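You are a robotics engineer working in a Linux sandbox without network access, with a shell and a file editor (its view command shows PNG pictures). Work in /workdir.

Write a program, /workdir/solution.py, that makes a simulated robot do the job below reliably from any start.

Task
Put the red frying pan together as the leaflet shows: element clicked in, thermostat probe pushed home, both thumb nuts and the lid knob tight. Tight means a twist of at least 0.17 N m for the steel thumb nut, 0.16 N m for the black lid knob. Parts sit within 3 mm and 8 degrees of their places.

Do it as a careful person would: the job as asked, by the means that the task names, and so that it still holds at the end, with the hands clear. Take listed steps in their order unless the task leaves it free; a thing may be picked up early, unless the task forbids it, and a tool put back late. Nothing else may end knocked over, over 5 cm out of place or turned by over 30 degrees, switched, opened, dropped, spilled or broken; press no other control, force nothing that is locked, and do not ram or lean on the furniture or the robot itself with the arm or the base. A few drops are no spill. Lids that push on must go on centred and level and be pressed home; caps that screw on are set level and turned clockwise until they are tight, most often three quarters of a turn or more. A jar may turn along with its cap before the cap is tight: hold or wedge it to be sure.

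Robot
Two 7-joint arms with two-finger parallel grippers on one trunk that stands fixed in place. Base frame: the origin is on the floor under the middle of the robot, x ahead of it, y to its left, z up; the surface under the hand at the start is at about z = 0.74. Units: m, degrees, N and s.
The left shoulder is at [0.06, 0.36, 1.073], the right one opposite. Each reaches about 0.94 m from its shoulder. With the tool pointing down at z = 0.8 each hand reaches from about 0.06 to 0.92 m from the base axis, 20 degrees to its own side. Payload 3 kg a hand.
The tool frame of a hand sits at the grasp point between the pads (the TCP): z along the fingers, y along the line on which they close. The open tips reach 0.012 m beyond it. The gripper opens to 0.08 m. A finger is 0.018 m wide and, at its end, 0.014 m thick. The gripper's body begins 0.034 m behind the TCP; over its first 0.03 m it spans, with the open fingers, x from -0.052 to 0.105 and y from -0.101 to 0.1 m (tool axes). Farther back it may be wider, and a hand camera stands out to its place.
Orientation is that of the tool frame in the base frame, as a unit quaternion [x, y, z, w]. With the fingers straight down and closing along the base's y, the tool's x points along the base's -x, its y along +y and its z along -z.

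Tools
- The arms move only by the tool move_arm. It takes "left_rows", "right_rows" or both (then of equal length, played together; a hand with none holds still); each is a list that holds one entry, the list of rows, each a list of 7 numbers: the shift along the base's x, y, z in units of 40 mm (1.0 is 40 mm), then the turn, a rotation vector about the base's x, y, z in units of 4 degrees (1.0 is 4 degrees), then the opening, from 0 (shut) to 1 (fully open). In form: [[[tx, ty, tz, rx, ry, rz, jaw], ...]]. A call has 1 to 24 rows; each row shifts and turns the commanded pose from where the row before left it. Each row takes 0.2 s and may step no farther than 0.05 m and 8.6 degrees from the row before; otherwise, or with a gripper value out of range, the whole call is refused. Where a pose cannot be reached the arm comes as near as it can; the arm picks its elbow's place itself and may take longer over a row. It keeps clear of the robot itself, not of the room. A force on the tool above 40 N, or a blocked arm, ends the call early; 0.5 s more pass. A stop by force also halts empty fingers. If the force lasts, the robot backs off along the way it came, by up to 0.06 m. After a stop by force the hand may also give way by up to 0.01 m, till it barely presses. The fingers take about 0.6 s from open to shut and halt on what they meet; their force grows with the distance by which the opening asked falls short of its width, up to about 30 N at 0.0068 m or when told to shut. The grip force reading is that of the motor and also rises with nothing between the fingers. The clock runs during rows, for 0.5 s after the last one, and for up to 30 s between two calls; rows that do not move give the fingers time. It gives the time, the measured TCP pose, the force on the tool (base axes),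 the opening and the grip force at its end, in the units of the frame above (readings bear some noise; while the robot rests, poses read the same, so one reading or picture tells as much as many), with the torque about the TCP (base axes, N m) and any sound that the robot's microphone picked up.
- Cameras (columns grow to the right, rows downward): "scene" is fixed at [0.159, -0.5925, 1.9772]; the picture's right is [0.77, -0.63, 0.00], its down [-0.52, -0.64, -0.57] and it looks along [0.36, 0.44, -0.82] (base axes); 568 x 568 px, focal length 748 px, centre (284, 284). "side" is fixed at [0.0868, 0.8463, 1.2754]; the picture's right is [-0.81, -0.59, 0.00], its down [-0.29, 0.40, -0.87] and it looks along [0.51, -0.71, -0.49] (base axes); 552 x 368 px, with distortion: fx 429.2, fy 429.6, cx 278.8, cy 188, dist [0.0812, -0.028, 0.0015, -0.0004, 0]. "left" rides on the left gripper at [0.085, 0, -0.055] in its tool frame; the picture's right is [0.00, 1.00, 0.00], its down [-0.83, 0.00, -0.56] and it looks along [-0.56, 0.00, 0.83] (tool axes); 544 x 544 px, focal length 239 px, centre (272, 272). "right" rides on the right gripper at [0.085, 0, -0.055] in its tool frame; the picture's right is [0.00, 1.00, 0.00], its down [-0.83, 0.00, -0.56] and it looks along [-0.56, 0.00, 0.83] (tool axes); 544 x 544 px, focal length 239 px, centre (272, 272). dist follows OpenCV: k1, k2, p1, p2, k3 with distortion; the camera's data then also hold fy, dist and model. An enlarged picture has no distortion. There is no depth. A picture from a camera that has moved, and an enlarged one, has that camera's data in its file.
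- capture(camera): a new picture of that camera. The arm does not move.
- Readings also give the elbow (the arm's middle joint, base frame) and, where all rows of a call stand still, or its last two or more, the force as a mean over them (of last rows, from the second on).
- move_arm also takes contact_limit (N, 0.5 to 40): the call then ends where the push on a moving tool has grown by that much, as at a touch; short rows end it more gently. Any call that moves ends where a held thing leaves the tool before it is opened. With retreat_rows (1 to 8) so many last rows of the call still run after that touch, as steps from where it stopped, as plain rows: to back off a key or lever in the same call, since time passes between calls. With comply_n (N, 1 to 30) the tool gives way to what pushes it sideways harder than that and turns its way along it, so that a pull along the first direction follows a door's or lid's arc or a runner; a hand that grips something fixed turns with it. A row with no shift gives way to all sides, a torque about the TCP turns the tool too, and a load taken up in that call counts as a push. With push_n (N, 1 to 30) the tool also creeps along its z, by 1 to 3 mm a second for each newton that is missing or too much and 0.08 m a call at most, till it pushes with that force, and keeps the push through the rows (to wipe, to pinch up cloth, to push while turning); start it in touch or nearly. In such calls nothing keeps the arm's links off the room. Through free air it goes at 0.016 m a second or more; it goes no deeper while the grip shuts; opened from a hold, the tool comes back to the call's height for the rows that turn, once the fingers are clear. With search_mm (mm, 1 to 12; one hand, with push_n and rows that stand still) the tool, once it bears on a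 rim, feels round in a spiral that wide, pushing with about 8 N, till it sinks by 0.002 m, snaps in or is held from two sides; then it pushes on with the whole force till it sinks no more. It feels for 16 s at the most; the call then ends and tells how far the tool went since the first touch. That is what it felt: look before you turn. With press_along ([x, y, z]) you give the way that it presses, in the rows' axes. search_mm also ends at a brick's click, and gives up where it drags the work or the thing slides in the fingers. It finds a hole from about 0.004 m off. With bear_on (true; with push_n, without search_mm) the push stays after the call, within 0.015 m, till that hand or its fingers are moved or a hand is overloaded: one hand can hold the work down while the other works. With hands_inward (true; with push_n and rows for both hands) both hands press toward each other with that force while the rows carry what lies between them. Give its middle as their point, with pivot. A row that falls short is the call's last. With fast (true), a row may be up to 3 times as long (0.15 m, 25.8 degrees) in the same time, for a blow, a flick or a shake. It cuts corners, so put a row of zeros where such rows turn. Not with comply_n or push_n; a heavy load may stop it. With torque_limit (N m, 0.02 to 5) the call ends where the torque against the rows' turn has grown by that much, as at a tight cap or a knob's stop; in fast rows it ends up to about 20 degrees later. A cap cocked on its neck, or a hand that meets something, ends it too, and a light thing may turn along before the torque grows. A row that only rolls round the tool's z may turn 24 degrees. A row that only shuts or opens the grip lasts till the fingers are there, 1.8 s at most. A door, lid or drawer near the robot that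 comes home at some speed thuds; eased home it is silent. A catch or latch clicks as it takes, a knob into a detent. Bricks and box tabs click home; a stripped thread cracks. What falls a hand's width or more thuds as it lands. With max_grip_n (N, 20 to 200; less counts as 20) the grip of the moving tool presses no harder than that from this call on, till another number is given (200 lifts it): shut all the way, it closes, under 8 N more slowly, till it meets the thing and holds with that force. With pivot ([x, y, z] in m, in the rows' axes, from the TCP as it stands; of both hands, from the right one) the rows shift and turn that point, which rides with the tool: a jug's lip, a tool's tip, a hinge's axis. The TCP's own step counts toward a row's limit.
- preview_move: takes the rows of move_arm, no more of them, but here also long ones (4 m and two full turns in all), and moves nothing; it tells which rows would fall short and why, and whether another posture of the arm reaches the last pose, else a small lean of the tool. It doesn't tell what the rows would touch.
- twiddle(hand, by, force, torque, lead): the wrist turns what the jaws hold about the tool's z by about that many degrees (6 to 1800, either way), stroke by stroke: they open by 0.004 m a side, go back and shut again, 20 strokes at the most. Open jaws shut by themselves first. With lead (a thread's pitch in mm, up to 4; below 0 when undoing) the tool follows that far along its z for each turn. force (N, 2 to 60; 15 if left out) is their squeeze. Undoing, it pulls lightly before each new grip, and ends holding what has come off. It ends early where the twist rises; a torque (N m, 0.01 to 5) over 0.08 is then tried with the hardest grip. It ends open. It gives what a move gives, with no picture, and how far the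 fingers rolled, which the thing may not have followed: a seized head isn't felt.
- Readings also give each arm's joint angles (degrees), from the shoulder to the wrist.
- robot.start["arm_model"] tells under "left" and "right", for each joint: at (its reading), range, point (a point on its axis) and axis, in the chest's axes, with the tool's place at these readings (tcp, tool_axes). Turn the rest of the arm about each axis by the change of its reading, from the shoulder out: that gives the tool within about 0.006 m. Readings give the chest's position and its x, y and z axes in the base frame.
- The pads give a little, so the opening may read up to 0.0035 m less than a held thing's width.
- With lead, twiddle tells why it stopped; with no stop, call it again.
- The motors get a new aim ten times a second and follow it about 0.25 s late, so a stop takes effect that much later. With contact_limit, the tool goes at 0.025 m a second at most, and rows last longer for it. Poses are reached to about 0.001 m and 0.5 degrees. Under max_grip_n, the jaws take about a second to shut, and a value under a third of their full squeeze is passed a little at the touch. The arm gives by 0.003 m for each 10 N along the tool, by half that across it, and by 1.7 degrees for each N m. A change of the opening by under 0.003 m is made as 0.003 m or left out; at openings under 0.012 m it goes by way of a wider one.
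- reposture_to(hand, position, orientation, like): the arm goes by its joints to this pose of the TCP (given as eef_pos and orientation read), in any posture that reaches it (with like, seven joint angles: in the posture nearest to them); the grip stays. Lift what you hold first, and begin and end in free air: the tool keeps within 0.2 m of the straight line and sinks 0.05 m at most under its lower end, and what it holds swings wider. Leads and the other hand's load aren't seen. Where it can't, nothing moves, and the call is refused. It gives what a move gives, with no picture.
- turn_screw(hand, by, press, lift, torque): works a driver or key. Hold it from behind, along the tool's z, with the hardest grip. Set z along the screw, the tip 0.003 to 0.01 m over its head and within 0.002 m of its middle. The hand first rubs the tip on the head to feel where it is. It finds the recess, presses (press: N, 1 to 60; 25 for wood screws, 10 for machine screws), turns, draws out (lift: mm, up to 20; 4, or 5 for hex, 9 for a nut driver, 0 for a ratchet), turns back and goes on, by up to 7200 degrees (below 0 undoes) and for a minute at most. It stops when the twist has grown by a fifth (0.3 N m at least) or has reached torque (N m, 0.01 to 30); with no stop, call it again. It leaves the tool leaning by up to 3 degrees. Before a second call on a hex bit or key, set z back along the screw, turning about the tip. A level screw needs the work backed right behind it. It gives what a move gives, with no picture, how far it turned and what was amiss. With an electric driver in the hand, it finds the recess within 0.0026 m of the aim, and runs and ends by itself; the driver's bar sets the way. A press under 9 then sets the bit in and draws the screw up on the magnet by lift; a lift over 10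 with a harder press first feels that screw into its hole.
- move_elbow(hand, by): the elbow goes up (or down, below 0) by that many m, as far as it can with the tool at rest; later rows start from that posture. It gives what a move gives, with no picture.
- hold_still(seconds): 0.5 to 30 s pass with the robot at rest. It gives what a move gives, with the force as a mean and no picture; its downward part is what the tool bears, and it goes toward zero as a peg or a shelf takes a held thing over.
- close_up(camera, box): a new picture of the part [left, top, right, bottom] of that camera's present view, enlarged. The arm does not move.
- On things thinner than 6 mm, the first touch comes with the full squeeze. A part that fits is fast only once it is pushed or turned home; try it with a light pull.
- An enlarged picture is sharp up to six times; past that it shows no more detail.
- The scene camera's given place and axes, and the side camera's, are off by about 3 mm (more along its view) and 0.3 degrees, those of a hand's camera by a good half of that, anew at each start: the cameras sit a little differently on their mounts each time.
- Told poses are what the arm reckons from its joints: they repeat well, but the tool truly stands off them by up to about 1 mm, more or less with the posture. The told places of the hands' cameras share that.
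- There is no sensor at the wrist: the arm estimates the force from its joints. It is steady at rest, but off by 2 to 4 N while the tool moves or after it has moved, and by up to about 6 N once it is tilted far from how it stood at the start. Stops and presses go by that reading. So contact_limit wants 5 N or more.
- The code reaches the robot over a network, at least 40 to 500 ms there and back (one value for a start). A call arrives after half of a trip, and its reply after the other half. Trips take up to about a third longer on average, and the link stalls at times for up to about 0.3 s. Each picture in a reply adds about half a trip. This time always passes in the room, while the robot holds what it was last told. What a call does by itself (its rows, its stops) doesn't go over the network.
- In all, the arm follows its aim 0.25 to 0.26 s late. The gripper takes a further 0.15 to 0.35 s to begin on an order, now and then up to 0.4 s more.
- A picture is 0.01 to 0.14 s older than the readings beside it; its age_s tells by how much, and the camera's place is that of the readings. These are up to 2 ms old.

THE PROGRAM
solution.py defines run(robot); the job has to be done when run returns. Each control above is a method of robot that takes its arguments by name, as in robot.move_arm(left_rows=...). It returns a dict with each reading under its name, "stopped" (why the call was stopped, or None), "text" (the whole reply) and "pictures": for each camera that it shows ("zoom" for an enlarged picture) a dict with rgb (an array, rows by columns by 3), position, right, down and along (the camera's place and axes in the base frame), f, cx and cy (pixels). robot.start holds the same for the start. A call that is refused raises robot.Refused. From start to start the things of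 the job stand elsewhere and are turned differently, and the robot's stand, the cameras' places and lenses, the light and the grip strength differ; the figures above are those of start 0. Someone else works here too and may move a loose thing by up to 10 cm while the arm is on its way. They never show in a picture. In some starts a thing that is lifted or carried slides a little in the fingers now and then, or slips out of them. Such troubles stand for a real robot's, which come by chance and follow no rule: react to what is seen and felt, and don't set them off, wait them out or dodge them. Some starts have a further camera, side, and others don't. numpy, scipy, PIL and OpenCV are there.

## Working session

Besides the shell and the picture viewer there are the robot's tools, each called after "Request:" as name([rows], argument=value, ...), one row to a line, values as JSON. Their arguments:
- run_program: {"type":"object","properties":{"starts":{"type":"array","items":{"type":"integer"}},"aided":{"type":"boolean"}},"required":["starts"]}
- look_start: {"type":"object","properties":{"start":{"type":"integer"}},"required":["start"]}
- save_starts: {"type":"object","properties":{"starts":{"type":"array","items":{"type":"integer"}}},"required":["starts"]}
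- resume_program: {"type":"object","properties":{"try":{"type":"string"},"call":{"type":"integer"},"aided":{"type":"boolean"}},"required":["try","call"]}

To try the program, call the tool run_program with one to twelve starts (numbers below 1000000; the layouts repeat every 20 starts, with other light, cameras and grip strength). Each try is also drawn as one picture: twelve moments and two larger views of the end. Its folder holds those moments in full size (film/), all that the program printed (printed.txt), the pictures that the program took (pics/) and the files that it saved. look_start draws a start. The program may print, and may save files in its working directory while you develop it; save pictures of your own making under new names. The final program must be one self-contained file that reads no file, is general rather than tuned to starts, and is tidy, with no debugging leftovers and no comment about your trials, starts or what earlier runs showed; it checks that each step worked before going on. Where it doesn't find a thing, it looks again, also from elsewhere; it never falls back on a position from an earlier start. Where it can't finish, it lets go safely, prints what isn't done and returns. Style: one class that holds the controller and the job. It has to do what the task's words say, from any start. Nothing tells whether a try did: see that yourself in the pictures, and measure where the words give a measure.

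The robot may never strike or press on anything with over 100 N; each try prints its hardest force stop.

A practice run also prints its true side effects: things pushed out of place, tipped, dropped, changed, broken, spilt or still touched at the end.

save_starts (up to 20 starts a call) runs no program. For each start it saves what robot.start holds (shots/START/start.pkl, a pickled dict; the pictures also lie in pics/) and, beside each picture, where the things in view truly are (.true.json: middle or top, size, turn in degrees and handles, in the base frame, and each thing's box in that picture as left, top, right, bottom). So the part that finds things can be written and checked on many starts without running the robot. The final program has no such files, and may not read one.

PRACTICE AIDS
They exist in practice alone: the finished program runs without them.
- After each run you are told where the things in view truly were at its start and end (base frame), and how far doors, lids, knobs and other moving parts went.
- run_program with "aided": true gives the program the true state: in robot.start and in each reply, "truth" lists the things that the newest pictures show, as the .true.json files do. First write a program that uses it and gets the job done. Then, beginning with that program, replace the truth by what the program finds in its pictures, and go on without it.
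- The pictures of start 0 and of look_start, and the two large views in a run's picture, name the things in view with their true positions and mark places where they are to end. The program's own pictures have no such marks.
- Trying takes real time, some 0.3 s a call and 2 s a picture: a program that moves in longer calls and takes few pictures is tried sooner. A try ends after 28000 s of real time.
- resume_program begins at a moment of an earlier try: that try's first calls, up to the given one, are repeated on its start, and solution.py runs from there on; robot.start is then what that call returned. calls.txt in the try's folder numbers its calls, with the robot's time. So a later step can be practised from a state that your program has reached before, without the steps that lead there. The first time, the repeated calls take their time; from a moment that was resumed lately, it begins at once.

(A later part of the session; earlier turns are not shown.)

```bash
cd /workdir && cat src/e_job.py
```

```text
    # ------------------------------------------------------------ handling things

    def use(self, hand):
        """Makes this the hand at work, with the other one out of its way."""
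        if self.hand not in (None, hand):
            self.travel(self.hand, PARKING[self.hand])
        self.hand = hand

    def headroom(self, hand, tool):
        points, allowance = hand_points(round(self.jaw[hand]))
        points = apply(tool, points)
        if self.load:
            points = np.vstack([points, apply(tool @ self.held, envelope(self.load.kind))])
            allowance = np.pad(allowance, (0, len(points) - len(allowance)))
        return min(clearance(points, self.others(), allowance), points[:, 2].min() - TABLE)

    def travel(self, hand, goal, tolerance=3.0):
        """Goes to the goal on the lowest way that keeps clear of all that is known."""
        if self.twisted(hand) and not self.load:
            self.rise(hand, max(0.0, 1040.0 - self.tool(hand)[2, 3]))
            with suppress(Setback):
                self.untwist(hand)
        start = self.tool(hand)
        for height in min(start[2, 3], goal[2, 3]) + np.arange(0.0, 330.0, 15.0):
            up, over = (raised(pose, max(0.0, height - pose[2, 3])) for pose in (start, goal))
            if all(self.headroom(hand, tool) > 20.0 for tool in (up, *self.between(hand, up, over, 20.0))):
                break
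        self.go(hand, up, over, goal, stride=28.0 if self.load else 38.0, tolerance=tolerance)

    def rise(self, hand, height):
        self.go(hand, raised(self.tool(hand), height), stride=12.0)

    def lower(self, hand, tool, above):
        """Brings the empty hand from the pose above down to the pose tool, unless it meets something."""
        self.go(hand, above, tolerance=0.5)
        self.move(hand, tool, stride=5.0, contact_limit=8.0)
        if norm((self.tool(hand) - tool)[:3, 3]) > 2.5:
            self.balked.append((hand, tool))
            raise Setback(f"the {hand} hand met something on its way down")

    def approach(self, hand, thing, grip):
        """Measures the thing from two sides and brings the open fingers around it."""
        kind, form = thing.kind, SHAPES[thing.kind]
        self.use(hand)
        self.grip, self.jaw[hand] = grip, grip.opening
        above = raised(grip.pose, HEIGHT[kind] - grip.pose[2, 3] + FINGERTIP + 20.0)
        if tilt_of(grip.pose @ DOWN) > 45.0:
            above = grip.pose @ frame(z=-55.0)
        last_eye = (thing.pose @ above @ CAMERA_MOUNT)[:3, 3]
        views = [self.look_at(hand, apply(thing.pose, form.middle), form.radius, yaw_of(thing.pose @ above), thing, [last_eye])]
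        first = self.confirm(thing, views, kind, thing.pose)
        flipped, support = self.fit(views, form, first @ frame(yaw=180.0), 1.5, LEVEL)
        if kind == "probe" and not tumbled(first) and support > self.fit(views, form, first, 1.5, LEVEL)[1]:
            first = flipped
        if norm(rotation_between(thing.pose, first)) > 20.0:
            thing.pose = first
            raise Setback(f"the {kind} lies otherwise than it seemed")
        self.travel(hand, first @ above)
        views.append(self.look(hand, apply(first, form.middle), form.radius, thing))
        thing.pose = self.confirm(thing, views, kind, first)
        self.lower(hand, thing.pose @ grip.pose, thing.pose @ above)

    def grasp(self, hand, thing, grip):
        self.approach(hand, thing, grip)
        if not self.close_on(hand, grip.width):
            thing.missed = True
            self.set_jaw(hand, grip.opening)
            raise Setback(f"the fingers missed the {thing.kind}")
        self.load, self.held = thing, inverse(self.tool(hand)) @ thing.pose

    def fetch(self, thing, route):
        thing.pose = thing.pose @ route.take
        self.grasp(route.hand, thing, route.grip)
        if thing.kind == "probe":
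            self.draw_out(route.hand)
        self.rise(route.hand, 35.0)
        self.check_load(route.hand)

    def draw_out(self, hand):
        """Draws the held probe back if its pin is in the port."""
        seat = self.seat_of(STEPS[-1])
        x, y, z = apply(inverse(seat), self.load.pose[:3, 3])
        if max(abs(x), abs(z)) < 8.0 and -27.0 < y < 5.0:
            self.move(hand, shifted(self.tool(hand), (-29.0 - y) * seat[:3, 1]), stride=3.0)

    def check_load(self, hand):
        """Measures how the load sits in the fingers, in which it may have slid."""
        kind, form = self.load.kind, SHAPES[self.load.kind]
        if not self.holds(hand, self.grip.width):
            raise Setback(f"the {kind} slipped out of the fingers")
        view = self.close_up(hand, apply(self.tool(hand) @ self.held, form.middle), form.radius + 12.0)
        spread = PINCHED if self.grip.width < 6.0 else GRIPPED
        pose, support = self.best_fit([view], kind, view.tool @ self.held, spread, view.tool, 50)
        if support > 0.5:
            self.held = inverse(view.tool) @ pose
        if support <= 0.5 or tilt_of(self.grip.pose @ self.held) > 20.0:
            raise Setback(f"the {kind} has shifted in the fingers")

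    def carrying(self, pose):
        """The pose of the tool that puts the load at this pose."""
        return pose @ inverse(self.held)

    def load_pose(self):
        return self.tool(self.hand) @ self.held

    def touch_down(self, hand, goal, lead_in):
        """Brings the load over the goal and lowers it until it bears."""
        self.travel(hand, self.carrying(raised(goal, lead_in + 24.0)))
        self.check_load(hand)
        self.go(hand, *(self.carrying(raised(goal, lead_in + height)) for height in (24.0, 6.0)),
                stride=8.0, tolerance=0.45)
        self.move(hand, self.carrying(raised(goal, -4.0)), stride=2.0, contact_limit=6.0)

    def height_over(self, goal):
        return self.load_pose()[2, 3] - goal[2, 3]

    def let_go(self, hand):
        thing, self.load.pose, self.load = self.load, self.load_pose(), None
        self.set_jaw(hand, self.grip.opening)
        top = apply(thing.pose, envelope(thing.kind))[:, 2].max()
        self.rise(hand, top - self.tool(hand)[2, 3] + FINGERTIP + 12.0)

    def set_aside(self, thing, step, then):
        """Moves a part to a place from where it can be taken to its seat when the things stand as they will then."""
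        now, kind, seat = self.others(thing), thing.kind, assembled(self.fitted["stand"].pose)[step.name].pose

        def effort(spot):
            onward = self.route(kind, spot, seat, then, PARTS[kind].stations)[0]
            return np.inf if onward > AWKWARD - 2.0 else onward + self.route(kind, thing.pose, spot, now)[0] - taking

        taking = self.cost_of_taking(thing, now)
        spot = None if taking == np.inf else self.free_spot(thing, now + then, effort)
        if spot is None:
            return False
        _, route = self.route(kind, thing.pose, spot, now)
        self.fetch(thing, route)
        self.touch_down(route.hand, spot @ route.put, 2.0)
        self.let_go(route.hand)
        return True

    def turn_up(self, thing):
        """Sets a tumbled part down again as near to upright as the hand can, and looks how it lies then."""
        route, tool = self.righting(thing)
        if tool is None:
            return False
        thing.pose = thing.pose @ route.take
        self.grasp(route.hand, thing, route.grip)
        self.rise(route.hand, 45.0)
        self.travel(route.hand, raised(tool, 25.0))
        self.set_down(route.hand)
        self.find_again()
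        return True

    def back_off(self):
        """After a setback: lifts the hand and sets down what it holds, or notes that it fell."""
        hand, thing = self.hand, self.load
        self.play(hand, self.still(hand, 5))
        if thing and self.opening(hand) < 0.5 * self.grip.width:
            x, y, _ = self.load_pose()[:3, 3]
            thing.pose = frame(x, y, self.floor_at((x, y, 0.0)), yaw_of(self.load_pose()))
            thing.missed, self.load = True, None
        try:
            self.rise(hand, np.clip(1100.0 - self.tool(hand)[2, 3], 0.0, 40.0))
        except Setback:
            self.untwist(hand)
        if self.load:
            held = new_grip(inverse(self.held), self.grip.width, self.grip.opening)

            def best_turn(spot):
                return self.best_turn(hand, thing.kind, spot, held, self.others())

            spot = self.free_spot(thing, self.others(), lambda spot: best_turn(spot)[0])
            spot = thing.pose if spot is None else spot @ best_turn(spot)[1]
            self.travel(hand, self.carrying(raised(spot, 40.0)))
            self.set_down(hand)

    def set_down(self, hand):
        """Lowers the load where it is until it bears, and lets it go."""
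        self.move(hand, raised(self.tool(hand), TABLE - 8.0 - self.load_pose()[2, 3]), stride=3.0, contact_limit=6.0)
        self.load.missed = True
        self.let_go(hand)

    def persist(self, action, *arguments, tries=8):
        """Runs an action, and after each setback runs it anew."""
        for remaining in reversed(range(tries)):
            try:
                if self.unsettled:
                    self.back_off()
                    self.unsettled = False
                self.find_again()
                return action(*arguments)
            except Setback as setback:
                self.unsettled = True
                if not remaining:
                    raise
                print(f"Trying again: {setback}")

    # ------------------------------------------------------------ getting ready

    def measure_stand(self):
        """Measures the stand as a whole or, once the pan may hide it, by its port."""
        stand, name = self.fitted["stand"], "port" if "element" in self.fitted else "stand"
        views = self.look_twice(self.nearest_hand(apply(stand.pose, SHAPES[name].middle)), name, stand.pose, 0.0, stand)
        self.realign(SHAPES[name], stand.pose, self.confirm(stand, views, name, stand.pose), play=0.0)

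    def place_stand(self):
        """Draws the stand a little way if a step would be out of reach or too near the leaflet."""
        stand = self.fitted["stand"]
        for _ in range(3):
            self.measure_stand()
            if "pan" in self.fitted:
                return
            trays = self.all_of("tray")

            def cost(shift):
                pose = shifted(stand.pose, shift)
                if shift.any() and min(clearance(apply(pose, footprint("stand")), self.others(*self.fitted.values(), *trays)),
                                       clearance(apply(pose, ring(80.0, 0.0)[:, :3]), trays)) < 3.0:
                    return np.inf
                return max(0.0, self.hardship(pose) - 3.0)

            shifts = [np.array([x, y, 0.0]) for x, y in product(np.arange(-42.0, 43.0, 6.0), repeat=2)]
            _, shift = cheapest([(0.02 * norm(shift) + 0.7 * shift.any(), shift) for shift in shifts
                                 if norm(self.dragged + shift) < LONGEST_DRAG], cost)
            if shift is None or not shift.any():
                return
            self.drag_stand(shift)

    def drag_stand(self, shift):
        """Pinches the stand's wall on the leading side and slides it over the table."""
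        stand, options = self.fitted["stand"], []
        for hand, angle, yaw in product(HANDS, (90, 60, 120, 35, 145, -35, -145, -55, -125), (90, -90)):
            tool = stand.pose @ frame(yaw=angle) @ frame(83.0, 0.0, 60.0, yaw) @ DOWN
            lead = unit((tool - stand.pose)[:2, 3]) @ unit(shift[:2])
            options.append((self.strain(hand, tool) + 4.0 * (1.0 - lead), (hand, tool)))
        _, choice = cheapest(options, lambda option: self.crowding(option[1], 34, self.others(stand)))
        if choice is None:
            return
        hand, tool = choice
        self.use(hand)
        self.jaw[hand] = 34.0
        self.travel(hand, raised(tool, 45.0))
        self.lower(hand, tool, raised(tool, 45.0))
        if self.close_on(hand, 18.0):
            self.move(hand, shifted(tool, shift), stride=3.0, rest=3)
            shift = (self.tool(hand) - tool)[:3, 3] * (1.0, 1.0, 0.0)
            self.dragged += shift
            self.realign(SHAPES["stand"], stand.pose, shifted(stand.pose, shift))
        self.set_jaw(hand, 34.0)
        self.rise(hand, 45.0)

    def loose(self, kind):
        return [thing for thing in self.others(*self.fitted.values()) if thing.kind == kind]

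    def clear_the_way(self):
        """Sets aside the small parts that the growing pan would shut in."""
        whole = list(assembled(self.fitted["stand"].pose).values())
        for index, step in reversed(list(enumerate(STEPS))):
            if step.kind in (later.kind for later in STEPS[index + 1:]) or SPAN[step.kind] > 60.0:
                continue
            gone = {earlier.kind for earlier in STEPS[:index]} - {step.kind}
            for thing in self.loose(step.kind):
                then = whole[:index + 1] + [other for other in self.others(thing, *self.fitted.values())
                                            if other.kind not in gone]
                if self.cost_of_taking(thing, then) > 4.0:
                    self.set_aside(thing, step, then)

    def make_room(self):
        """Sees to it that all can be done where the stand is, at first and whenever it has been moved."""
        stand = self.fitted["stand"]
        if self.planned_for is None or norm((stand.pose - self.planned_for)[:2, 3]) > 15.0:
            self.place_stand()
            self.clear_the_way()
            self.planned_for = stand.pose.copy()

    # ------------------------------------------------------------ the steps of the leaflet

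    def aim(self, hand, step, yaw):
        """Measures the marks by which a step finds its seat."""
        views = None
        for name, bearer, offset in step.marks:
            thing = self.fitted[bearer]
            views = views or self.look_twice(hand, name, thing.pose @ offset, yaw, thing)
            expected = thing.pose @ offset
            found = self.confirm(thing, views, name, expected, SETTLING if name == "handle" else LEVEL)
            self.realign(SHAPES[name], expected, found)

    def bring(self, thing, step):
        """Takes the part to its first station, by way of a handier place or attitude if need be."""
        part = PARTS[step.kind]
        for remaining in reversed(range(5)):
            cost, route = self.route(step.kind, thing.pose, self.seat_of(step), self.others(thing), part.stations)
            if cost < AWKWARD or not remaining:
                break
            if not (tumbled(thing.pose) and self.turn_up(thing) or self.set_aside(thing, step, self.others(thing))):
                break
        if not route:
            raise Setback(f"no hand can take the {step.name} to its place")
        hand = route.hand
        self.use(hand)
        if self.on_stand(thing.pose[:3, 3]) and thing.pose[2, 3] > TABLE + 10.0:
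            self.fetch(thing, route)
        for _ in range(3):
            self.aim(hand, step, yaw_of(self.seat_of(step) @ route.put @ route.grip.pose))
            if not self.load:
                self.fetch(thing, route)
            goal = self.seat_of(step) @ route.put @ part.stations[0]
            self.touch_down(hand, goal, part.lead_in)
            for options in ({}, {"search_mm": 4.0})[:1 + part.pegged]:
                if self.height_over(goal) > LEEWAY:
                    self.press(hand, 8.0, **options)
            if self.height_over(goal) < LEEWAY:
                return
            self.rise(hand, part.lead_in + 20.0)
        raise Setback(f"the {step.name} doesn't go down into its place")

    def take_hold(self, thing, step):
        """Grasps a part that is already on its way into its seat."""
        _, route = self.route(step.kind, thing.pose, self.seat_of(step), self.others(thing))
        if not route:
            raise Setback(f"no hand can get at the {step.name}")
        thing.pose = thing.pose @ route.take
        self.grasp(route.hand, thing, route.grip)

    def draw_over_socket(self, hand):
        """Draws the tilted dish until the low side of its hole meets the socket, so that the high side falls past it."""
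        self.move(hand, shifted(self.tool(hand), 2.2 * levelled(self.load_pose())[:3, 1]), stride=0.8, rest=2)

    def clicked(self):
        return any("snap" in sound or "click" in sound for sound in self.sounds)

    def click_in(self, hand):
        """Presses the held element down harder and harder. True once its catch has been heard."""
        for newtons in (15.0, 22.0, 27.0, 30.0):
            if not self.clicked():
                self.press(hand, newtons)
        if not self.clicked():
            self.move(hand, raised(self.tool(hand), -11.0), stride=1.5, rest=3)
        return self.clicked()

    def push_home(self, hand, step):
        """Slides the held probe along the tongue, then pushes harder and harder. True once it goes no farther."""
        seat = self.seat_of(step)
        along = seat[:3, 1]

        def way_left():
            return (seat - self.load_pose())[:3, 3] @ along

        self.move(hand, shifted(self.tool(hand), (way_left() * along) + (0.0, 0.0, 0.5)), stride=2.0, contact_limit=6.0)
        if way_left() > 18.0:
            self.press(hand, 8.0, along, search_mm=3.0)
        for newtons in (8.0, 11.0, 14.0, 18.0, 22.0, 26.0):
            before = way_left()
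            self.press(hand, newtons, along, rows=6)
            if way_left() < -2.0 or (newtons > 10.0 and way_left() < 1.5 and before - way_left() < 0.7):
                return True
        return False

    def tighten(self, thing, step):
        """Runs a nut or the knob down its stud and wrings it. True if it is tight."""
        _, choice = self.turning_hand(step.kind, thing.pose, self.others(thing))
        if choice is None:
            raise Setback(f"no hand has room to turn the {step.name}")
        hand, turn = choice
        thing.pose = levelled(thing.pose) @ turn
        self.approach(hand, thing, PARTS[step.kind].grips[0])
        if not self.engaged(thing, step):
            raise Setback(f"the {step.name} isn't on its stud")
        thing.pose, bottom = levelled(thing.pose), self.seat_of(step)[2, 3]
        thread = np.clip(thing.pose[2, 3] - bottom, 0.5, PARTS[step.kind].stations[0][2, 3]) + 1.5
        tight = resisted = False
        for _ in range(int(360.0 * thread / PITCH / STROKE)):
            rolled, stopped = self.twiddle(hand, TIGHT) if step.kind == "nut" else self.turn_knob(hand)
            thing.pose[2, 3] = max(bottom, thing.pose[2, 3] - PITCH * rolled / 360.0)
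            self.go(hand, thing.pose @ self.grip.pose, stride=5.0, tolerance=0.8)
            tight, resisted = stopped and resisted and rolled < 0.6 * STROKE, stopped
            if tight:
                break
        if step.kind == "nut":
            self.twiddle(hand, 3.0 * TIGHT)
        elif not tight:
            tight = self.wring_knob(hand)
        self.rise(hand, 30.0)
        return tight

    def twiddle(self, hand, torque):
        """Turns what lies between the jaws by a stroke. Gives the angle and whether the twist reached torque."""
        reply = self.command("twiddle", hand=hand, by=STROKE, force=60.0, lead=PITCH, torque=torque)
        self.set_jaw(hand, self.grip.opening)
        if reply["stopped"] and "torque" not in reply["stopped"]:
            raise Setback("the turning was stopped by force")
        return reply["fingers rolled"], bool(reply["stopped"])

    def roll(self, hand, angle, stride, **options):
        """Turns the hand clockwise about the vertical. True if the limit on the torque stopped it."""
        count = int(np.ceil(angle / stride))
        self.play(hand, [self.row(hand, DOWN, frame(yaw=-angle / count) @ DOWN)] * count, **options)
        return "torque" in (self.reading["stopped"] or "")

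    def bear_on_knob(self, hand):
        """The lid would spin with its knob, so the hand presses it into the pan while it turns."""
        if not self.close_on(hand, self.grip.width):
            self.set_jaw(hand, self.grip.opening)
            raise Setback("the fingers missed the knob")
        self.press(hand, BEARING_DOWN["push_n"], rows=6)

    def turn_knob(self, hand):
        """Turns the knob by a stroke. Gives the angle and whether the twist stopped it."""
        start = self.tool(hand)
        self.bear_on_knob(hand)
        stopped = self.roll(hand, STROKE, 6.0, **BEARING_DOWN)
        self.set_jaw(hand, self.grip.opening)
        return abs(wrap(yaw_of(start) - yaw_of(self.tool(hand)))), stopped

    def wring_knob(self, hand):
        """True if the twist at which the lid slips in the pan is enough to call the knob tight."""
        def twist(**options):
            return np.mean([1.0 if self.roll(hand, 5.0, 2.0, **options) else self.reading[f"{hand}_wrist_torque"][2]
                            for _ in range(7)])

        idle = twist()
        self.bear_on_knob(hand)
        self.roll(hand, 16.0, 2.0, **BEARING_DOWN)
        tight = twist(**BEARING_DOWN) - idle > 0.2
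        self.set_jaw(hand, self.grip.opening)
        return tight

    def misplacement(self, thing, step):
        return apply(inverse(self.seat_of(step)), thing.pose[:3, 3])

    def engaged(self, thing, step):
        """Whether the part is in its seat or on its way into it."""
        part, (x, y, z) = PARTS[step.kind], self.misplacement(thing, step)
        behind, above = part.stations[0][1:3, 3]
        turn = wrap(yaw_of(thing.pose) - yaw_of(self.seat_of(step)), SHAPES[step.kind].period or 1e-6)
        return (np.hypot(x, y - np.clip(y, behind, 0.0)) < part.play and -4.0 < z < above + LEEWAY
                and abs(turn) < 7.0 and tilt_of(thing.pose) < 7.0)

    def seated(self, thing, step):
        _, y, z = self.misplacement(thing, step)
        return self.engaged(thing, step) and z < LEEWAY and y > -PARTS[step.kind].play

    def inspect(self, thing, step):
        """Measures the part that was let go. True if it sits in its seat."""
        seat, hand = self.seat_of(step), self.hand
        views = self.look_twice(hand, step.kind, thing.pose, yaw_of(self.tool(hand)), thing)
        expected = frame(*thing.pose[:2, 3], seat[2, 3], yaw_of(thing.pose))
        thing.pose = self.confirm(thing, views, step.kind, expected, LEVEL if step.kind in SCREWS else SETTLING)
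        if step.kind == "probe" or not self.seated(thing, step):
            self.measure_stand()
        return self.seated(thing, step)

    def fit_part(self, step):
        self.make_room()
        thing, fast = self.choose(step), True
        if not (self.engaged if step.kind in SCREWS + PUSH_FITS else self.seated)(thing, step):
            self.bring(thing, step)
        if step.kind in PUSH_FITS:
            if not self.load:
                self.take_hold(thing, step)
            fast = self.click_in(self.hand) if step.kind == "element" else self.push_home(self.hand, step)
        if self.load and step.kind == "dish":
            self.draw_over_socket(self.hand)
        if self.load:
            self.let_go(self.hand)
        if step.kind in SCREWS:
            fast = self.tighten(thing, step)
        if not self.inspect(thing, step):
            raise Setback(f"the {step.name} doesn't sit right")
        if not fast:
            raise Setback(f"the {step.name} isn't fast yet")
        thing.pose = frame(*thing.pose[:2, 3], self.seat_of(step)[2, 3], yaw_of(thing.pose))
        self.fitted[step.name], self.sounds = thing, []

    def choose(self, step):
        """The loose part that is on its way into the step's seat, or else the one that is easiest to take there."""
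        def cost(thing):
            if self.engaged(thing, step):
                return -1.0
            return self.route(step.kind, thing.pose, self.seat_of(step), self.others(thing), PARTS[step.kind].stations)[0]

        return min(self.loose(step.kind), key=cost)

    def calibrate_hands(self):
        """Calibrates both hand cameras, against another background if the first won't do."""
        for hand in reversed(HANDS):
            self.use(hand)
            for x, y in SURVEY_PLACES[hand]:
                if self.calibrate(hand):
                    break
                self.travel(hand, frame(x, y, 1085.0) @ DOWN)

    def work(self):
        try:
            self.persist(self.calibrate_hands, tries=2)
            self.persist(self.take_stock, tries=2)
            for step in STEPS:
                self.persist(self.fit_part, step)
        except Setback as setback:
            print(f"Not done: {', '.join(step.name for step in STEPS if step.name not in self.fitted)} ({setback})")
        self.leave()

    def leave(self):
        """Lets go of what is still held and takes the hand away."""
        for attempt in range(4):
            with suppress(Setback):
                if self.load and attempt > 1:
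                    self.set_down(self.hand)
                if self.unsettled:
                    self.back_off()
                return self.travel(self.hand, PARKING[self.hand])
            self.unsettled = True
```

```bash
cd /workdir && cat src/c_vision.py
```

```text
    # ------------------------------------------------------------ pictures

    def make_view(self, hand, picture):
        """A picture with its camera's calibrated pose and the pose of the tool that took it."""
        told = np.eye(4)
        axes = np.array([picture["right"], picture["down"], picture["along"]], float).T
        told[:3, :3] = Rotation.from_matrix(axes).as_matrix()
        told[:3, 3] = 1000.0 * np.asarray(picture["position"])
        tool = told @ inverse(CAMERA_MOUNT)
        rgb = np.asarray(picture["rgb"], np.float32)
        blur = 0.6 if picture["f"] < 1.5 * CAMERA_F else 1.0
        return SimpleNamespace(hand=hand, rgb=rgb, tone=cv2.GaussianBlur(np.sqrt(rgb + 4.0), (0, 0), blur),
                               tool=tool, camera=tool @ self.mount[hand], opening=self.opening(hand), screens=[],
                               f=picture["f"], centre=np.array([picture["cx"], picture["cy"]]) - 0.5, size=len(rgb))

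    def capture(self, hand):
        return self.make_view(hand, self.robot.capture(camera=hand)["pictures"][hand])

    def close_up(self, hand, point, radius):
        """A picture of a ball around the point, enlarged if that gains anything."""
        local = apply(inverse(self.tool(hand) @ self.mount[hand]), point)
        local[2] = max(local[2], 20.0)
        middle = CAMERA_SIZE / 2 + CAMERA_F * local[:2] / local[2]
        size = int(np.clip(2.1 * radius * CAMERA_F * norm(local) / local[2] ** 2, 92, CAMERA_SIZE))
        if size > 0.85 * CAMERA_SIZE:
            return self.capture(hand)
        left, top = (int(np.clip(value - size / 2, 0, CAMERA_SIZE - size)) for value in middle)
        reply = self.robot.close_up(camera=hand, box=[left, top, left + size, top + size])
        return self.make_view(hand, reply["pictures"]["zoom"])

    @staticmethod
    def project(view, points):
        local = apply(inverse(view.camera), points)
        return view.centre + view.f * local[..., :2] / np.maximum(local[..., 2:], 1.0)

    def visible(self, view, points):
        """Which points lie in the picture and are not behind the hand itself or one of the view's screens."""
        pixels = self.project(view, points)
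        seen = ((pixels > 3) & (pixels < view.size - 4)).all(axis=-1)
        eye = self.mount[view.hand][:3, 3]
        rays = apply(inverse(view.tool), points) - eye
        seen &= rays[..., 2] > -0.29 * rays[..., 0]
        for x in (10.0, 0.0, -10.0):
            share = (x - eye[0]) / np.minimum(rays[..., 0], -1e-6)
            across = np.abs(eye[1] + share * rays[..., 1]) - view.opening / 2
            depth = eye[2] + share * rays[..., 2]
            seen &= ~((share < 1.0) & (depth < 10.5) & (across > -2.0) & (across < 15.0 + np.maximum(0.0, -0.6 * depth)))
        for thing in view.screens:
            seen &= ~hides(thing, view.camera[:3, 3], points)
        return seen

    @staticmethod
    def sample(image, pixels):
        pixels = pixels.astype(np.float32)
        return cv2.remap(image, pixels[..., 0], pixels[..., 1], cv2.INTER_LINEAR, borderMode=cv2.BORDER_REPLICATE)

    # ------------------------------------------------------------ fitting a shape to a picture

    def edges_in_view(self, view, form, pose):
        """The shape's edges and silhouettes in the base frame as far as the view shows them, and how many it could."""
        groups, outlines = [form.edges], []
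        for corners in form.solids:
            hull = ConvexHull(self.project(view, apply(pose, corners)))
            loop = corners[np.r_[hull.vertices[::-1], hull.vertices[-1]]]
            run = np.r_[0.0, np.cumsum(np.linalg.norm(np.diff(loop, axis=0), axis=1))]
            stops = np.arange(0.5, run[-1], max(1.5, run[-1] / 120))
            places = np.stack([np.interp(stops, run, loop[:, axis]) for axis in range(3)], axis=1)
            directions = unit(np.diff(loop, axis=0))[np.searchsorted(run, stops) - 1]
            groups.append(np.c_[places, directions, np.tile([*form.outline, 0.0], (len(stops), 1))])
            outlines.append(hull.equations)
        for index, sides in enumerate(outlines, 1):
            for other in set(range(1, len(groups))) - {index}:
                pixels = self.project(view, apply(pose, groups[other][:, :3]))
                groups[other] = groups[other][(pixels @ sides[:, :2].T + sides[:, 2]).max(axis=1) > 2.0]
        edges, eye = np.vstack(groups), (inverse(pose) @ view.camera)[:3, 3]
        edges[:, :3] += edges[:, 9:] * unit(np.cross(edges[:, 3:6], eye - edges[:, :3]))
        for faces in form.faces:
            outside = faces[:, :3] @ eye + faces[:, 3] + 0.7
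            closing = (eye - edges[:, :3]) @ faces[:, :3].T
            shares = outside / np.where(np.abs(closing) < 1e-9, 1e-9, closing)
            enters = np.where(closing > -1e-9, shares, -np.inf).max(axis=1)
            leaves = np.where(closing > -1e-9, np.inf, shares).min(axis=1)
            edges = edges[enters > np.minimum(leaves, 1.0)]
        if form.well:
            floor, radius, brim = form.well
            at_brim = floor[:, :2] + (eye - floor[:, :3])[:, :2] * (brim - floor[:, 2:3]) / (eye[2] - floor[:, 2:3])
            edges = np.vstack([edges, floor[np.hypot(*at_brim.T) < radius - 1.0]])
        edges = moved(edges, pose)
        return edges[self.visible(view, edges[:, :3])], len(edges)

    def match_edges(self, view, edges, reach):
        """Searches across each edge. Gives its normal, the way to the step found, its strength and the pixel size."""
        rays = view.camera[:3, 3] - edges[:, :3]
        normals = unit(np.cross(edges[:, 3:6], rays))
        pixel = float(np.median(np.linalg.norm(rays, axis=1))) / view.f
        reach = max(reach, 1.5 * pixel)
        half = int(reach / (0.5 * pixel)) + 3
        offsets = 0.5 * pixel * np.arange(-half, half + 1)
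        across = edges[:, None, :3] + offsets[:, None] * normals[:, None]
        profile = sum(self.sample(view.tone, self.project(view, across + slide * pixel * edges[:, None, 3:6]))
                      for slide in (-1.5, 0.0, 1.5)) / 3
        steps = profile[:, 4:] - profile[:, :-4]
        offsets = offsets[2:-2]
        strength = np.where(edges[:, 6:9].any(axis=1)[:, None], np.einsum("ijk,ik->ij", steps, edges[:, 6:9]),
                            np.linalg.norm(steps, axis=2))
        before, at, after = strength[:, :-2], strength[:, 1:-1], strength[:, 2:]
        peaks = np.where((at >= before) & (at > after), np.maximum(at, 0.0), 0.0)
        best = (peaks * np.exp(-0.7 * (offsets[1:-1] / reach) ** 2)).argmax(axis=1)
        pick = np.arange(len(edges)), best
        bend = np.minimum(before[pick] - 2 * at[pick] + after[pick], -1e-6)
        ways = offsets[best + 1] + 0.5 * pixel * np.clip(0.5 * (before[pick] - after[pick]) / bend, -0.5, 0.5)
        return normals, ways, peaks[pick], pixel

    def fit(self, views, form, expected, reach, spread, anchor=None, start=None):
        """Moves the shape, from start or else from where it is expected, until its edges lie on those of the pictures.

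        spread says how far it may be off along and about the axes of anchor, a level frame at its middle
        if none is given. Of several views each may see it a little nearer or farther and, as the arm isn't
        exact, each but the last a little to the side.
        Gives the pose and the share of the edges that the least favourable picture bears out.
        """
        pose, middle = expected if start is None else start, apply(expected, form.middle)
        anchor = frame(*middle) if anchor is None else anchor
        axes = anchor[:3, :3].T
        doubt = np.block([[axes, np.cross(anchor[:3, 3] - middle, axes)], [np.zeros((3, 3)), axes]])
        doubt = np.vstack([doubt / np.r_[spread[:3], np.radians(spread[3:])][:, None],
                           np.r_[0.0, 0.0, 0.0, expected[:3, 2]] * (0.0 if form.period else 1000.0)])
        slips, blocks = np.zeros((len(views), 3)), [doubt.T @ doubt]
        for view in views:
            ray = (view.camera[:3, 3] - middle) * 0.3 / form.radius * (len(views) > 1)
            blocks.append(inverse(np.outer(ray, ray) + np.eye(3) * (0.01 if view is views[-1] else ARM_ERROR) ** 2))
        prior = block_diag(*blocks)
        support = 0.0
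        for window in (reach, *np.geomspace(reach, 0.5, 2 + int(2.0 * np.log(2.0 * reach)))):
            pivot, tables, due = apply(pose, form.middle), [], []
            for view, slip, own in zip(views, slips, np.eye(len(views))):
                edges, total = self.edges_in_view(view, form, shifted(pose, slip))
                if len(edges) > 0.2 * total:
                    normals, ways, strength, pixel = self.match_edges(view, edges, window)
                    tables.append(np.c_[normals, np.cross(edges[:, :3] - pivot, normals), np.kron(own, normals), ways,
                                        strength, np.full(len(edges), pixel), np.full(len(edges), len(due))])
                    due.append(max(len(edges), 0.35 * total))
            if not tables:
                return expected, 0.0
            table = np.vstack(tables)
            rows, (ways, strength, pixel, source) = table[:, :-4], table[:, -4:].T
            trust = np.clip(strength / 1.2, 0.0, 1.0) * 40.0 / len(rows) / np.maximum(0.5 * pixel, 0.15 * window) ** 2
            drift = np.r_[pivot - middle, np.radians(rotation_between(expected, pose)), slips.ravel()]
            change = np.zeros(len(drift))
            for width in (0.8, 0.5, 0.3, 0.3):
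                weights = trust / (1.0 + ((ways - rows @ change) / np.maximum(width * window, 0.6 * pixel)) ** 2) ** 2
                change = np.linalg.solve(rows.T @ (weights[:, None] * rows) + prior,
                                         rows.T @ (weights * ways) - prior @ drift)
            pose = frame(*(pivot + change[:3])) @ turned(np.degrees(change[3:6])) @ frame(*-pivot) @ pose
            slips += change[6:].reshape(-1, 3)
            agree = (np.abs(ways - rows @ change) < np.maximum(0.8 * pixel, 0.4)) & (strength > 0.45)
            support = (np.bincount(source.astype(int), agree) / due).min()
        return pose, support

    def best_fit(self, views, name, expected, spread, anchor=None, trials=20):
        """The best of several fits that start at poses about the expected one, and its support."""
        form, best, most = SHAPES[name], expected, 0.0
        anchor = frame(*apply(expected, form.middle)) if anchor is None else anchor
        for trial in range(trials):
            draw = self.chance.normal(0.0, np.minimum(spread, (3.5, 3.5, 6.0, 10.0, 10.0, 2.0))) * (trial > 0)
            start = anchor @ frame(*draw[:3]) @ turned(draw[3:]) @ inverse(anchor) @ expected
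            for reach in (5.0, 2.0):
                start, support = self.fit(views, form, expected, reach, spread, anchor, start)
            if support > most:
                best, most = start, support
            if most > max(0.88 - 0.02 * trial, form.least + 0.1):
                break
        return best, most

    def calibrate(self, hand):
        """Finds where the camera really sits on its mount from the seams of the open finger pads."""
        pads = [PAD_EDGES * [1, -1, 1, -1, 1, -1, 1, 1, 1, 1], PAD_EDGES]
        self.mount[hand] = CAMERA_MOUNT
        views = [self.close_up(hand, apply(self.tool(hand), pad[:, :3].mean(axis=0)), 17.0) for pad in pads]
        found = []
        for view, pad in zip(views, pads):
            view.camera = CAMERA_MOUNT
            pixels = self.project(view, pad[:, :3])
            normals = unit(np.cross(pad[:, 3:6], CAMERA_MOUNT[:3, 3] - pad[:, :3]))
            across = 2.0 * unit(self.project(view, pad[:, :3] + 0.1 * normals) - pixels)
            slides = np.mgrid[-90:91:2, -90:91:2].reshape(2, -1).T
            grey, places = view.tone.mean(axis=2), pixels + slides[:, None]
            steps = self.sample(grey, places + across) - self.sample(grey, places - across)
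            slide = slides[np.clip(steps, -1.0, 1.0).sum(axis=1).argmax()]
            depth = apply(inverse(CAMERA_MOUNT), pad[:, :3])[:, 2:]
            rough = pad.copy()
            rough[:, :3] += (slide * depth / view.f) @ CAMERA_MOUNT[:3, :2].T
            normals, ways, strength, _ = self.match_edges(view, rough, 0.5)
            seen = rough[:, :3] + ways[:, None] * normals
            normals = unit(np.cross(pad[:, 3:6], CAMERA_MOUNT[:3, 3] - seen))
            found.append(np.c_[normals, np.cross(pad[:, :3], normals), ((seen - pad[:, :3]) * normals).sum(axis=1),
                               np.clip(strength, 0.0, 1.0)])
        found = np.vstack(found)
        rows, ways, trust = found[:, :6], found[:, 6], found[:, 7] * 20.0 / len(found) / 0.08 ** 2
        prior = np.diag(np.r_[3.0, 3.0, 3.0, np.radians([0.12, 0.12, 0.12])] ** -2.0)
        change = np.zeros(6)
        for width in (20.0, 1.0, 0.3, 0.15, 0.1):
            weights = trust / (1.0 + ((ways - rows @ change) / width) ** 2)
            change = np.linalg.solve(rows.T @ (weights[:, None] * rows) + prior, rows.T @ (weights * ways))
        if np.median(np.abs(ways - rows @ change)) > 0.15:
            return False
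        self.mount[hand] = inverse(frame(*change[:3]) @ turned(np.degrees(change[3:]))) @ CAMERA_MOUNT
        return True

    # ------------------------------------------------------------ searching a picture

    @staticmethod
    def channels(view):
        """Pictures of how dark, red, pale, warm, cold and light each pixel is, against the view's usual light."""
        rgb = cv2.GaussianBlur(view.rgb, (0, 0), 0.6) + 8.0
        red, green, blue = np.moveaxis(rgb, 2, 0)
        usual = np.percentile(red[:int(0.6 * len(red))], 60)
        warmth = np.log(red / blue)
        wood = np.percentile(warmth[:int(0.6 * len(red))], 85)
        dark = np.clip((0.68 - red / usual) / 0.12, -1.0, 1.0)
        return {"dark": dark,
                "red": np.clip((red - 2 * green + blue) / (red + green + blue) / 0.1 - 1.0, -1.0, 1.0),
                "pale": np.clip((0.62 * wood - warmth) / 0.12, -1.0, 1.0) * (red > 0.6 * usual),
                "warm": np.clip(warmth / 0.25, -1.0, 3.0),
                "cold": np.maximum(dark, np.clip((0.15 * wood - warmth) / 0.12, -1.0, 1.0)),
                "light": np.log(green / usual) / 0.4,
                "edge": view.tone}

    def plan_view(self, view, image, channel, xs, ys, z):
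        """The channel as it lies on a level plane; edges come as the cosine and sine of twice their direction."""
        points = np.stack([*np.meshgrid(xs, ys), np.full((len(ys), len(xs)), z)], axis=-1)
        seen = self.visible(view, points)
        flat = self.sample(image, self.project(view, points))
        if channel != "edge":
            return [(flat * seen).astype(np.float32)]
        scale = 0.25 * 2.0 / (xs[1] - xs[0])
        along_x, along_y = (cv2.Sobel(flat, -1, dx, 1 - dx, scale=scale) for dx in (1, 0))
        xx, yy, xy = ((a * b).sum(axis=2) for a, b in ((along_x, along_x), (along_y, along_y), (along_x, along_y)))
        size = (xx + yy + 0.6) / np.maximum(seen, 1e-6)
        return [cv2.GaussianBlur((part / size).astype(np.float32), (0, 0), 0.6) for part in (yy - xx, -2 * xy)]

    @staticmethod
    def correlate(maps, samples, grid, half):
        """The mean of a plan view under the samples for every shift of them; for edges, how well they line up."""
        cells = np.clip(np.round(samples[:, :2] / grid).astype(int) + half, 0, 2 * half)
        factors, score = [1.0], 0.0
        if len(maps) == 2:
            doubled = 2 * np.arctan2(samples[:, 4], samples[:, 3])
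            factors = [np.cos(doubled), np.sin(doubled)]
        for flat, factor in zip(maps, factors):
            kernel = np.zeros((2 * half + 1, 2 * half + 1), np.float32)
            np.add.at(kernel, (cells[:, 1], cells[:, 0]), factor / len(samples))
            score = score + cv2.filter2D(flat, -1, kernel, borderType=cv2.BORDER_CONSTANT)
        return score[half:-half, half:-half]

    def candidates(self, view, form, floor, area, count):
        """The best places for the shape within area = (x0, x1, y0, y1), standing at the height floor."""
        grid = form.grid
        half = int((form.radius + norm(form.middle[:2]) + 10.0) / grid) + 1
        xs, ys = (np.arange(low - half * grid, high + half * grid, grid) for low, high in (area[:2], area[2:]))
        channels = self.channels(view)
        layers = [(self.plan_view(view, channels[channel], channel, xs, ys, floor + samples[0, 2]), weight, samples)
                  for channel, weight, samples in form.sketch]
        best, best_yaw, found = -9.0, 0.0, []
        for yaw in form.yaws:
            turn = frame(yaw=yaw)
            score = sum(weight * self.correlate(maps, moved(samples, turn) if len(maps) == 2 else apply(turn, samples[:, :3]),
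                                                grid, half) for maps, weight, samples in layers)
            best_yaw, best = np.where(score > best, yaw, best_yaw), np.maximum(best, score)
        for _ in range(count):
            row, column = np.unravel_index(best.argmax(), best.shape)
            found.append((float(best[row, column]), frame(xs[column + half], ys[row + half], floor, best_yaw[row, column])))
            cv2.circle(best, (int(column), int(row)), int(0.9 * form.radius / grid), -9.0, -1)
        return found

    def strays(self, view, radius, floor, around, known):
        """Places near around at which edges of all directions meet that none of the known things accounts for."""
        xs, ys = (middle + np.arange(-170.0, 171.0, 2.0) for middle in around[:2])
        points = np.stack([*np.meshgrid(xs, ys), np.full((len(ys), len(xs)), floor + 8.0)], axis=-1)
        taken = np.zeros(points.shape[:2], np.uint8)
        for thing in known:
            taken |= hides(thing, view.camera[:3, 3], points) | (distance(thing.kind, apply(inverse(thing.pose), points)) < 0)
        free = 1 - cv2.dilate(taken, np.ones((5, 5), np.uint8))
        cosine, sine = (part * free for part in self.plan_view(view, view.tone, "edge", xs, ys, floor + 8.0))
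        cosine, sine, amount = (cv2.GaussianBlur(part, (0, 0), 0.3 * radius)
                                for part in (cosine, sine, np.hypot(cosine, sine)))
        score = amount - np.hypot(cosine, sine)
        while score.max() > 0.02:
            row, column = np.unravel_index(score.argmax(), score.shape)
            yield points[row, column]
            cv2.circle(score, (int(column), int(row)), int(0.6 * radius + 4.0), 0.0, -1)

    def tumbled_candidates(self, view, form, place, floor):
        """For each attitude, the best pose of the shape on that floor with its middle near the place."""
        grid, eye, centre = form.grid, view.camera[:3, 3], np.r_[place[:2], floor + 12.0]
        half, reach = int((1.2 * form.radius + 10.0) / grid), int((0.5 * form.radius + 10.0) / grid)
        offsets = grid * np.arange(-half - reach, half + reach + 1)
        maps = self.plan_view(view, view.tone, "edge", centre[0] + offsets, centre[1] + offsets, centre[2])
        for attitude in attitudes(form):
            pose = frame(*place[:2], floor) @ resting(form, attitude)
            edges, total = self.edges_in_view(view, form, pose)
            if len(edges) > 0.4 * total:
                tails, heads = (eye + (points - eye) * (centre[2] - eye[2]) / (points[:, 2:] - eye[2])
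                                for points in (edges[:, :3], edges[:, :3] + edges[:, 3:6]))
                score = self.correlate(maps, np.c_[tails - centre, heads - tails], grid, half)
                row, column = np.unravel_index(score.argmax(), score.shape)
                yield float(score[row, column]), shifted(pose, (offsets[column + half], offsets[row + half], 0.0))
```

```bash
cd /workdir && cat r.sh b.sh s.sh l.sh; cat dev/log.py; ls dev
```

```text
#!/bin/sh
# usage: r.sh RUN N [extra] : build with the controller state of that moment
cd /workdir; python3 - "$1" "$2" <<'P'
import sys,pickle,base64,zlib
S=pickle.load(open(f'runs/{sys.argv[1]}/states.pkl','rb')); n=max(k for k in S if k<=int(sys.argv[2])); print('state at',n,'of',sorted(S))
open('dev/blob.py','w').write('BLOB=%r\n'%base64.b64encode(zlib.compress(S[n])))
P
shift; shift; ./b.sh dev/blob.py dev/log.py "$@"
#!/bin/sh
cd /workdir; python3 dev/build.py src/a_head.py src/b_arm.py src/c_vision.py src/d_plan.py src/e_job.py "$@" src/f_run.py; python3 -c "import ast;ast.parse(open('/workdir/solution.py').read())"
#!/bin/sh
# usage: s.sh BATCH : setbacks and endings
for d in /workdir/runs/$1_*; do echo "## $(basename $d) $(grep -c '== fit_part' $d/log.txt) $(tail -1 $d/log.txt | sed -E 's/ +/ /g') $(grep 'Not done' $d/printed.txt)"; grep -E "SETBACK|Traceback|TURN_UP|turned up|drag|attitude|set_aside| aside" $d/log.txt | sed -E 's/^ +//; s/ +/ /g; s/\[ /[/g; s/SETBACK //' | cut -c1-${W:-130} | head -${N:-14}; done
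#!/bin/sh
# usage: l.sh run_glob from to : compact log
awk -v a=${2:-0} -v b=${3:-99999} '$1>=a && $1<=b' /workdir/runs/$1/log.txt | sed -E 's/^ +//; s/ +/ /g; s/\[ /[/g; s/ \]/]/g; s/truetilt /tt/; s/, /,/g; s/move_arm //; s/press_along/pa/; s/\x27//g' | cut -c1-${W:-230}

import pickle, time, traceback
np.set_printoptions(precision=1,suppress=True,linewidth=200)
NAMES={'stand':'stand','dish':'reflector','element':'element','pan':'red pan','handle':'handle','nut':'nut','lid':'glass','knob':'knob','probe':'probe','tray':'tray','leaflet':'leaflet'}
OFF={'stand':(0,37.5),'handle':(-19,0),'probe':(0,-11.5),'leaflet':(0,-96.5)}
def true_pose(kind,t):
    z=t['foot_top_z'][0]*1000+(2 if kind=='handle' else 0)
    return frame(t['centre'][0]*1000,t['centre'][1]*1000,z,t['yaw'])@frame(*OFF.get(kind,(0,0)))
def show(p): return f"{p[:3,3]} y{yaw_of(p):.1f} t{tilt_of(p):.1f}"
class Counted:
    def __init__(s,r): s.r=r; s.n=0; s.start=r.start; s.Refused=r.Refused; s.truth=r.start.get('truth') or []; s.t=0; s.first=s.truth
    def __getattr__(s,name):
        def call(**a):
            s.n+=1; rep=getattr(s.r,name)(**a)
            if rep.get('truth'): s.truth=rep['truth']
            s.t=rep.get('time_s',s.t); return rep
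        return call
class PanAssembler(PanAssembler):
    def __init__(s,robot):
        s.out=open('log.txt','w'); s.records=[]; s.states={}; s.sup=[]; s.t0=time.time()
        super().__init__(Counted(robot))
    def log(s,*a): print(f"{s.robot.n:4d} {s.robot.t:5.0f}",*a,file=s.out,flush=True)
    def err(s,kind,pose):
        kind=kind.replace('tumbled ','')
        T=[(true_pose(kind,t),t) for t in s.robot.truth if kind in NAMES and NAMES[kind] in t['name']]
        if not T: return ''
        p,t=min(T,key=lambda e:norm((e[0]-pose)[:3,3]))
        return f"err {(pose-p)[:3,3]} y{wrap(yaw_of(pose)-yaw_of(p),SHAPES[kind].period or 1e-6):.1f} truetilt {t['tilt']}"
    def command(s,name,**a):
        try: r=super().command(name,**a)
        except Setback as e: s.log('  REFUSED',e); raise
        h=a.get('hand') or ('left' if 'left_rows' in a else 'right')
        if r['stopped'] or r.get('heard') or name not in('move_arm','twiddle') or 'push_n' in a or a.get('torque',0)>.3:
            s.log('   >',name,h[0],{k:(np.round(v,2).tolist() if k=='press_along' else v) for k,v in a.items() if 'rows' not in k and k!='hand'},show(s.tool(h)),'F',np.round(r[h+'_ft_force'],1).tolist(),'T',np.round(r[h+'_wrist_torque'],2).tolist(),'w',round(s.opening(h),1),'STOP:'+str(r['stopped'])[13:90] if r['stopped'] else '',
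              {k:v for k,v in r.items() if not k.startswith(('left_','right_','chest','stopped in','stops so','the hardest','strokes')) and k not in('text','pictures','stopped','time_s','truth') and 'joints allow' not in k} or '')
        return r
    def make_view(s,hand,picture):
        v=super().make_view(hand,picture); v.n=s.robot.n; v.truth=s.robot.truth; return v
    def keep(s,what,views,**d):
        s.records.append(dict(what=what,n=s.robot.n,views=[{k:x for k,x in vars(v).items() if k not in('rgb','tone')} for v in views],**d))
        pickle.dump(s.records,open('records.pkl','wb'))
    def best_fit(s,views,name,pose,spread,anchor=None,trials=20):
        p,sup=super().best_fit(views,name,pose,spread,anchor,trials)
        if trials>4:
            s.keep('measure',views,name=name,pose=pose,a=[spread,anchor],k={},result=p,sup=sup,held=s.held,load=s.load and s.load.kind)
            s.log('  M' if spread is not TILTED else '  MT',name,[v.n for v in views],f"sup {sup:.2f} {show(p)} d{(p-pose)[:3,3]} {s.err(name,p)}")
        return p,sup
    def find_attitude(s,views,kind,place):
        t=time.time(); p,sup=super().find_attitude(views,kind,place)
        s.keep('attitude',views,kind=kind,place=place,result=p,sup=sup)
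        s.log('  attitude',kind,p is not None and (show(p),s.err(kind,p)),round(sup,2),round(time.time()-t)); return p,sup
    def turn_up(s,thing):
        s.log('TURN_UP',thing.kind,show(thing.pose)); r=super().turn_up(thing); s.log(' turned up',r,show(thing.pose),s.err(thing.kind,thing.pose)); return r
    def go(s,hand,*w,**k):
        try: super().go(hand,*w,**k)
        except Setback as e:
            s.log('  GO FAILED',show(w[-1]),'at',show(s.tool(hand)),s.reading[hand+'_joint angles'],[v for k,v in s.reading.items() if 'reach' in k]); raise
        j=s.reading[hand+'_joint angles']
        if abs(j[2])>60 or abs(j[4])>75: s.log('  twisted',hand,show(s.tool(hand)),np.round(j),np.round(s.posture(hand,s.tool(hand))))
    def find(s,views,kind,count,known,floor=None,around=None):
        ps=super().find(views,kind,count,known,floor,around)
        s.keep('find',views,kind=kind,count=count,known=[dict(vars(t)) for t in known],floor=floor,around=around,result=ps,first=s.robot.first)
        keep=s.robot.truth; s.robot.truth=[t for v in views for t in v.truth]
        s.log('  find',kind,count,[show(p)+' '+s.err(kind,p) for p in ps]); s.robot.truth=keep; return ps
    def calibrate(s,hand):
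        ok=super().calibrate(hand); d=inverse(CAMERA_MOUNT)@s.mount[hand]; s.log('calibrate',hand,ok,d[:3,3],rotation_between(np.eye(4),d)*10); return ok
    def fetch(s,thing,route):
        s.log(' fetch',thing.kind,route.hand,'grip',show(route.grip.pose),'w',route.grip.width); super().fetch(thing,route)
    def check_load(s,hand):
        super().check_load(hand); d=s.grip.pose@s.held; s.log('  held off',d[:3,3],rotation_between(np.eye(4),d),'w',round(s.opening(hand),1))
    def touch_down(s,hand,goal,lead):
        super().touch_down(hand,goal,lead); s.log('  touch_down',round(s.height_over(goal),1),'xy',(s.load_pose()-goal)[:2,3])
    def let_go(s,hand):
        s.log('  let_go',show(s.load_pose())); super().let_go(hand)
    def set_aside(s,thing,*a):
        s.log('set_aside',thing.kind,show(thing.pose)); r=super().set_aside(thing,*a); s.log(' aside',r,show(thing.pose)); return r
    def wring_knob(s,hand):
        r=super().wring_knob(hand); s.log('  wring_knob',r); return r
    def roll(s,hand,angle,stride,**o):
        r=super().roll(hand,angle,stride,**o)
        if not o: s.log('   roll',angle,s.reading[hand+'_wrist_torque'][2],'g',s.reading[hand+'_finger_force'])
        return r
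    def drag_stand(s,shift): s.log('drag',shift); super().drag_stand(shift)
    def back_off(s): s.log('BACK_OFF'); super().back_off()
    def locate(s,thing): s.log('LOCATE',thing.kind,show(thing.pose)); return super().locate(thing)
    def inspect(s,thing,step):
        r=super().inspect(thing,step); s.log(' inspect',step.name,r,s.misplacement(thing,step),'tilt',round(tilt_of(thing.pose),1)); return r
    def persist(s,action,*a,**k):
        def logged(*a):
            s.states[s.robot.n]=pickle.dumps({k:v for k,v in vars(s).items() if k not in('robot','reading','out','records','states','sup','t0','calibrate_hands','take_stock','fit_part')}); pickle.dump(s.states,open('states.pkl','wb'))
            s.log('==',action.__name__,a[0].name if a else '',f'real {time.time()-s.t0:.0f}')
            try: return action(*a)
            except Setback as e: s.log('SETBACK',e); raise
        return super().persist(logged,*a,**k)
    def restore(s,blob):
        import base64,zlib
        vars(s).update({k:v for k,v in pickle.loads(zlib.decompress(base64.b64decode(blob))).items() if k not in('balked',)})
        s.calibrate_hands=s.take_stock=lambda:None; s.calibrate_hands.__name__='skip'
        global STEPS
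        todo=s.fit_part; s.fit_part=lambda step: step.name in s.fitted or todo(step); s.fit_part.__name__='fit_part'
    def work(s):
        if 'BLOB' in globals(): s.restore(BLOB)
        try: super().work()
        except Exception: s.log(traceback.format_exc()); raise
        s.log('END',f'real {time.time()-s.t0:.0f}')
base.py
blob.py
build.py
cal.py
cal2.py
calout.pkl
clear2.py
d1.py
d2.py
d3.py
d4.py
dims.py
e1.py
e2.py
e3.py
ed.py
fit.py
full.py
geo.py
layouts.py
log.py
m1.py
mont.py
offline.py
only_survey.py
t1.py
t_cal.py
t_cal2.py
t_cmp.py
t_d.py
t_f2.py
t_find.py
t_k.py
t_m.py
t_m2.py
t_plan.py
t_port.py
t_r.py
t_reg.py
t_survey.py
t_v.py
t_x.py
t_y.py
tu_port.py
tu_probe.py
tune.py
x1.py
x10.py
x11.py
x2.py
x3.py
x4.py
x5.py
x6.py
x7.py
x8.py
x9.py
x_common.py
```

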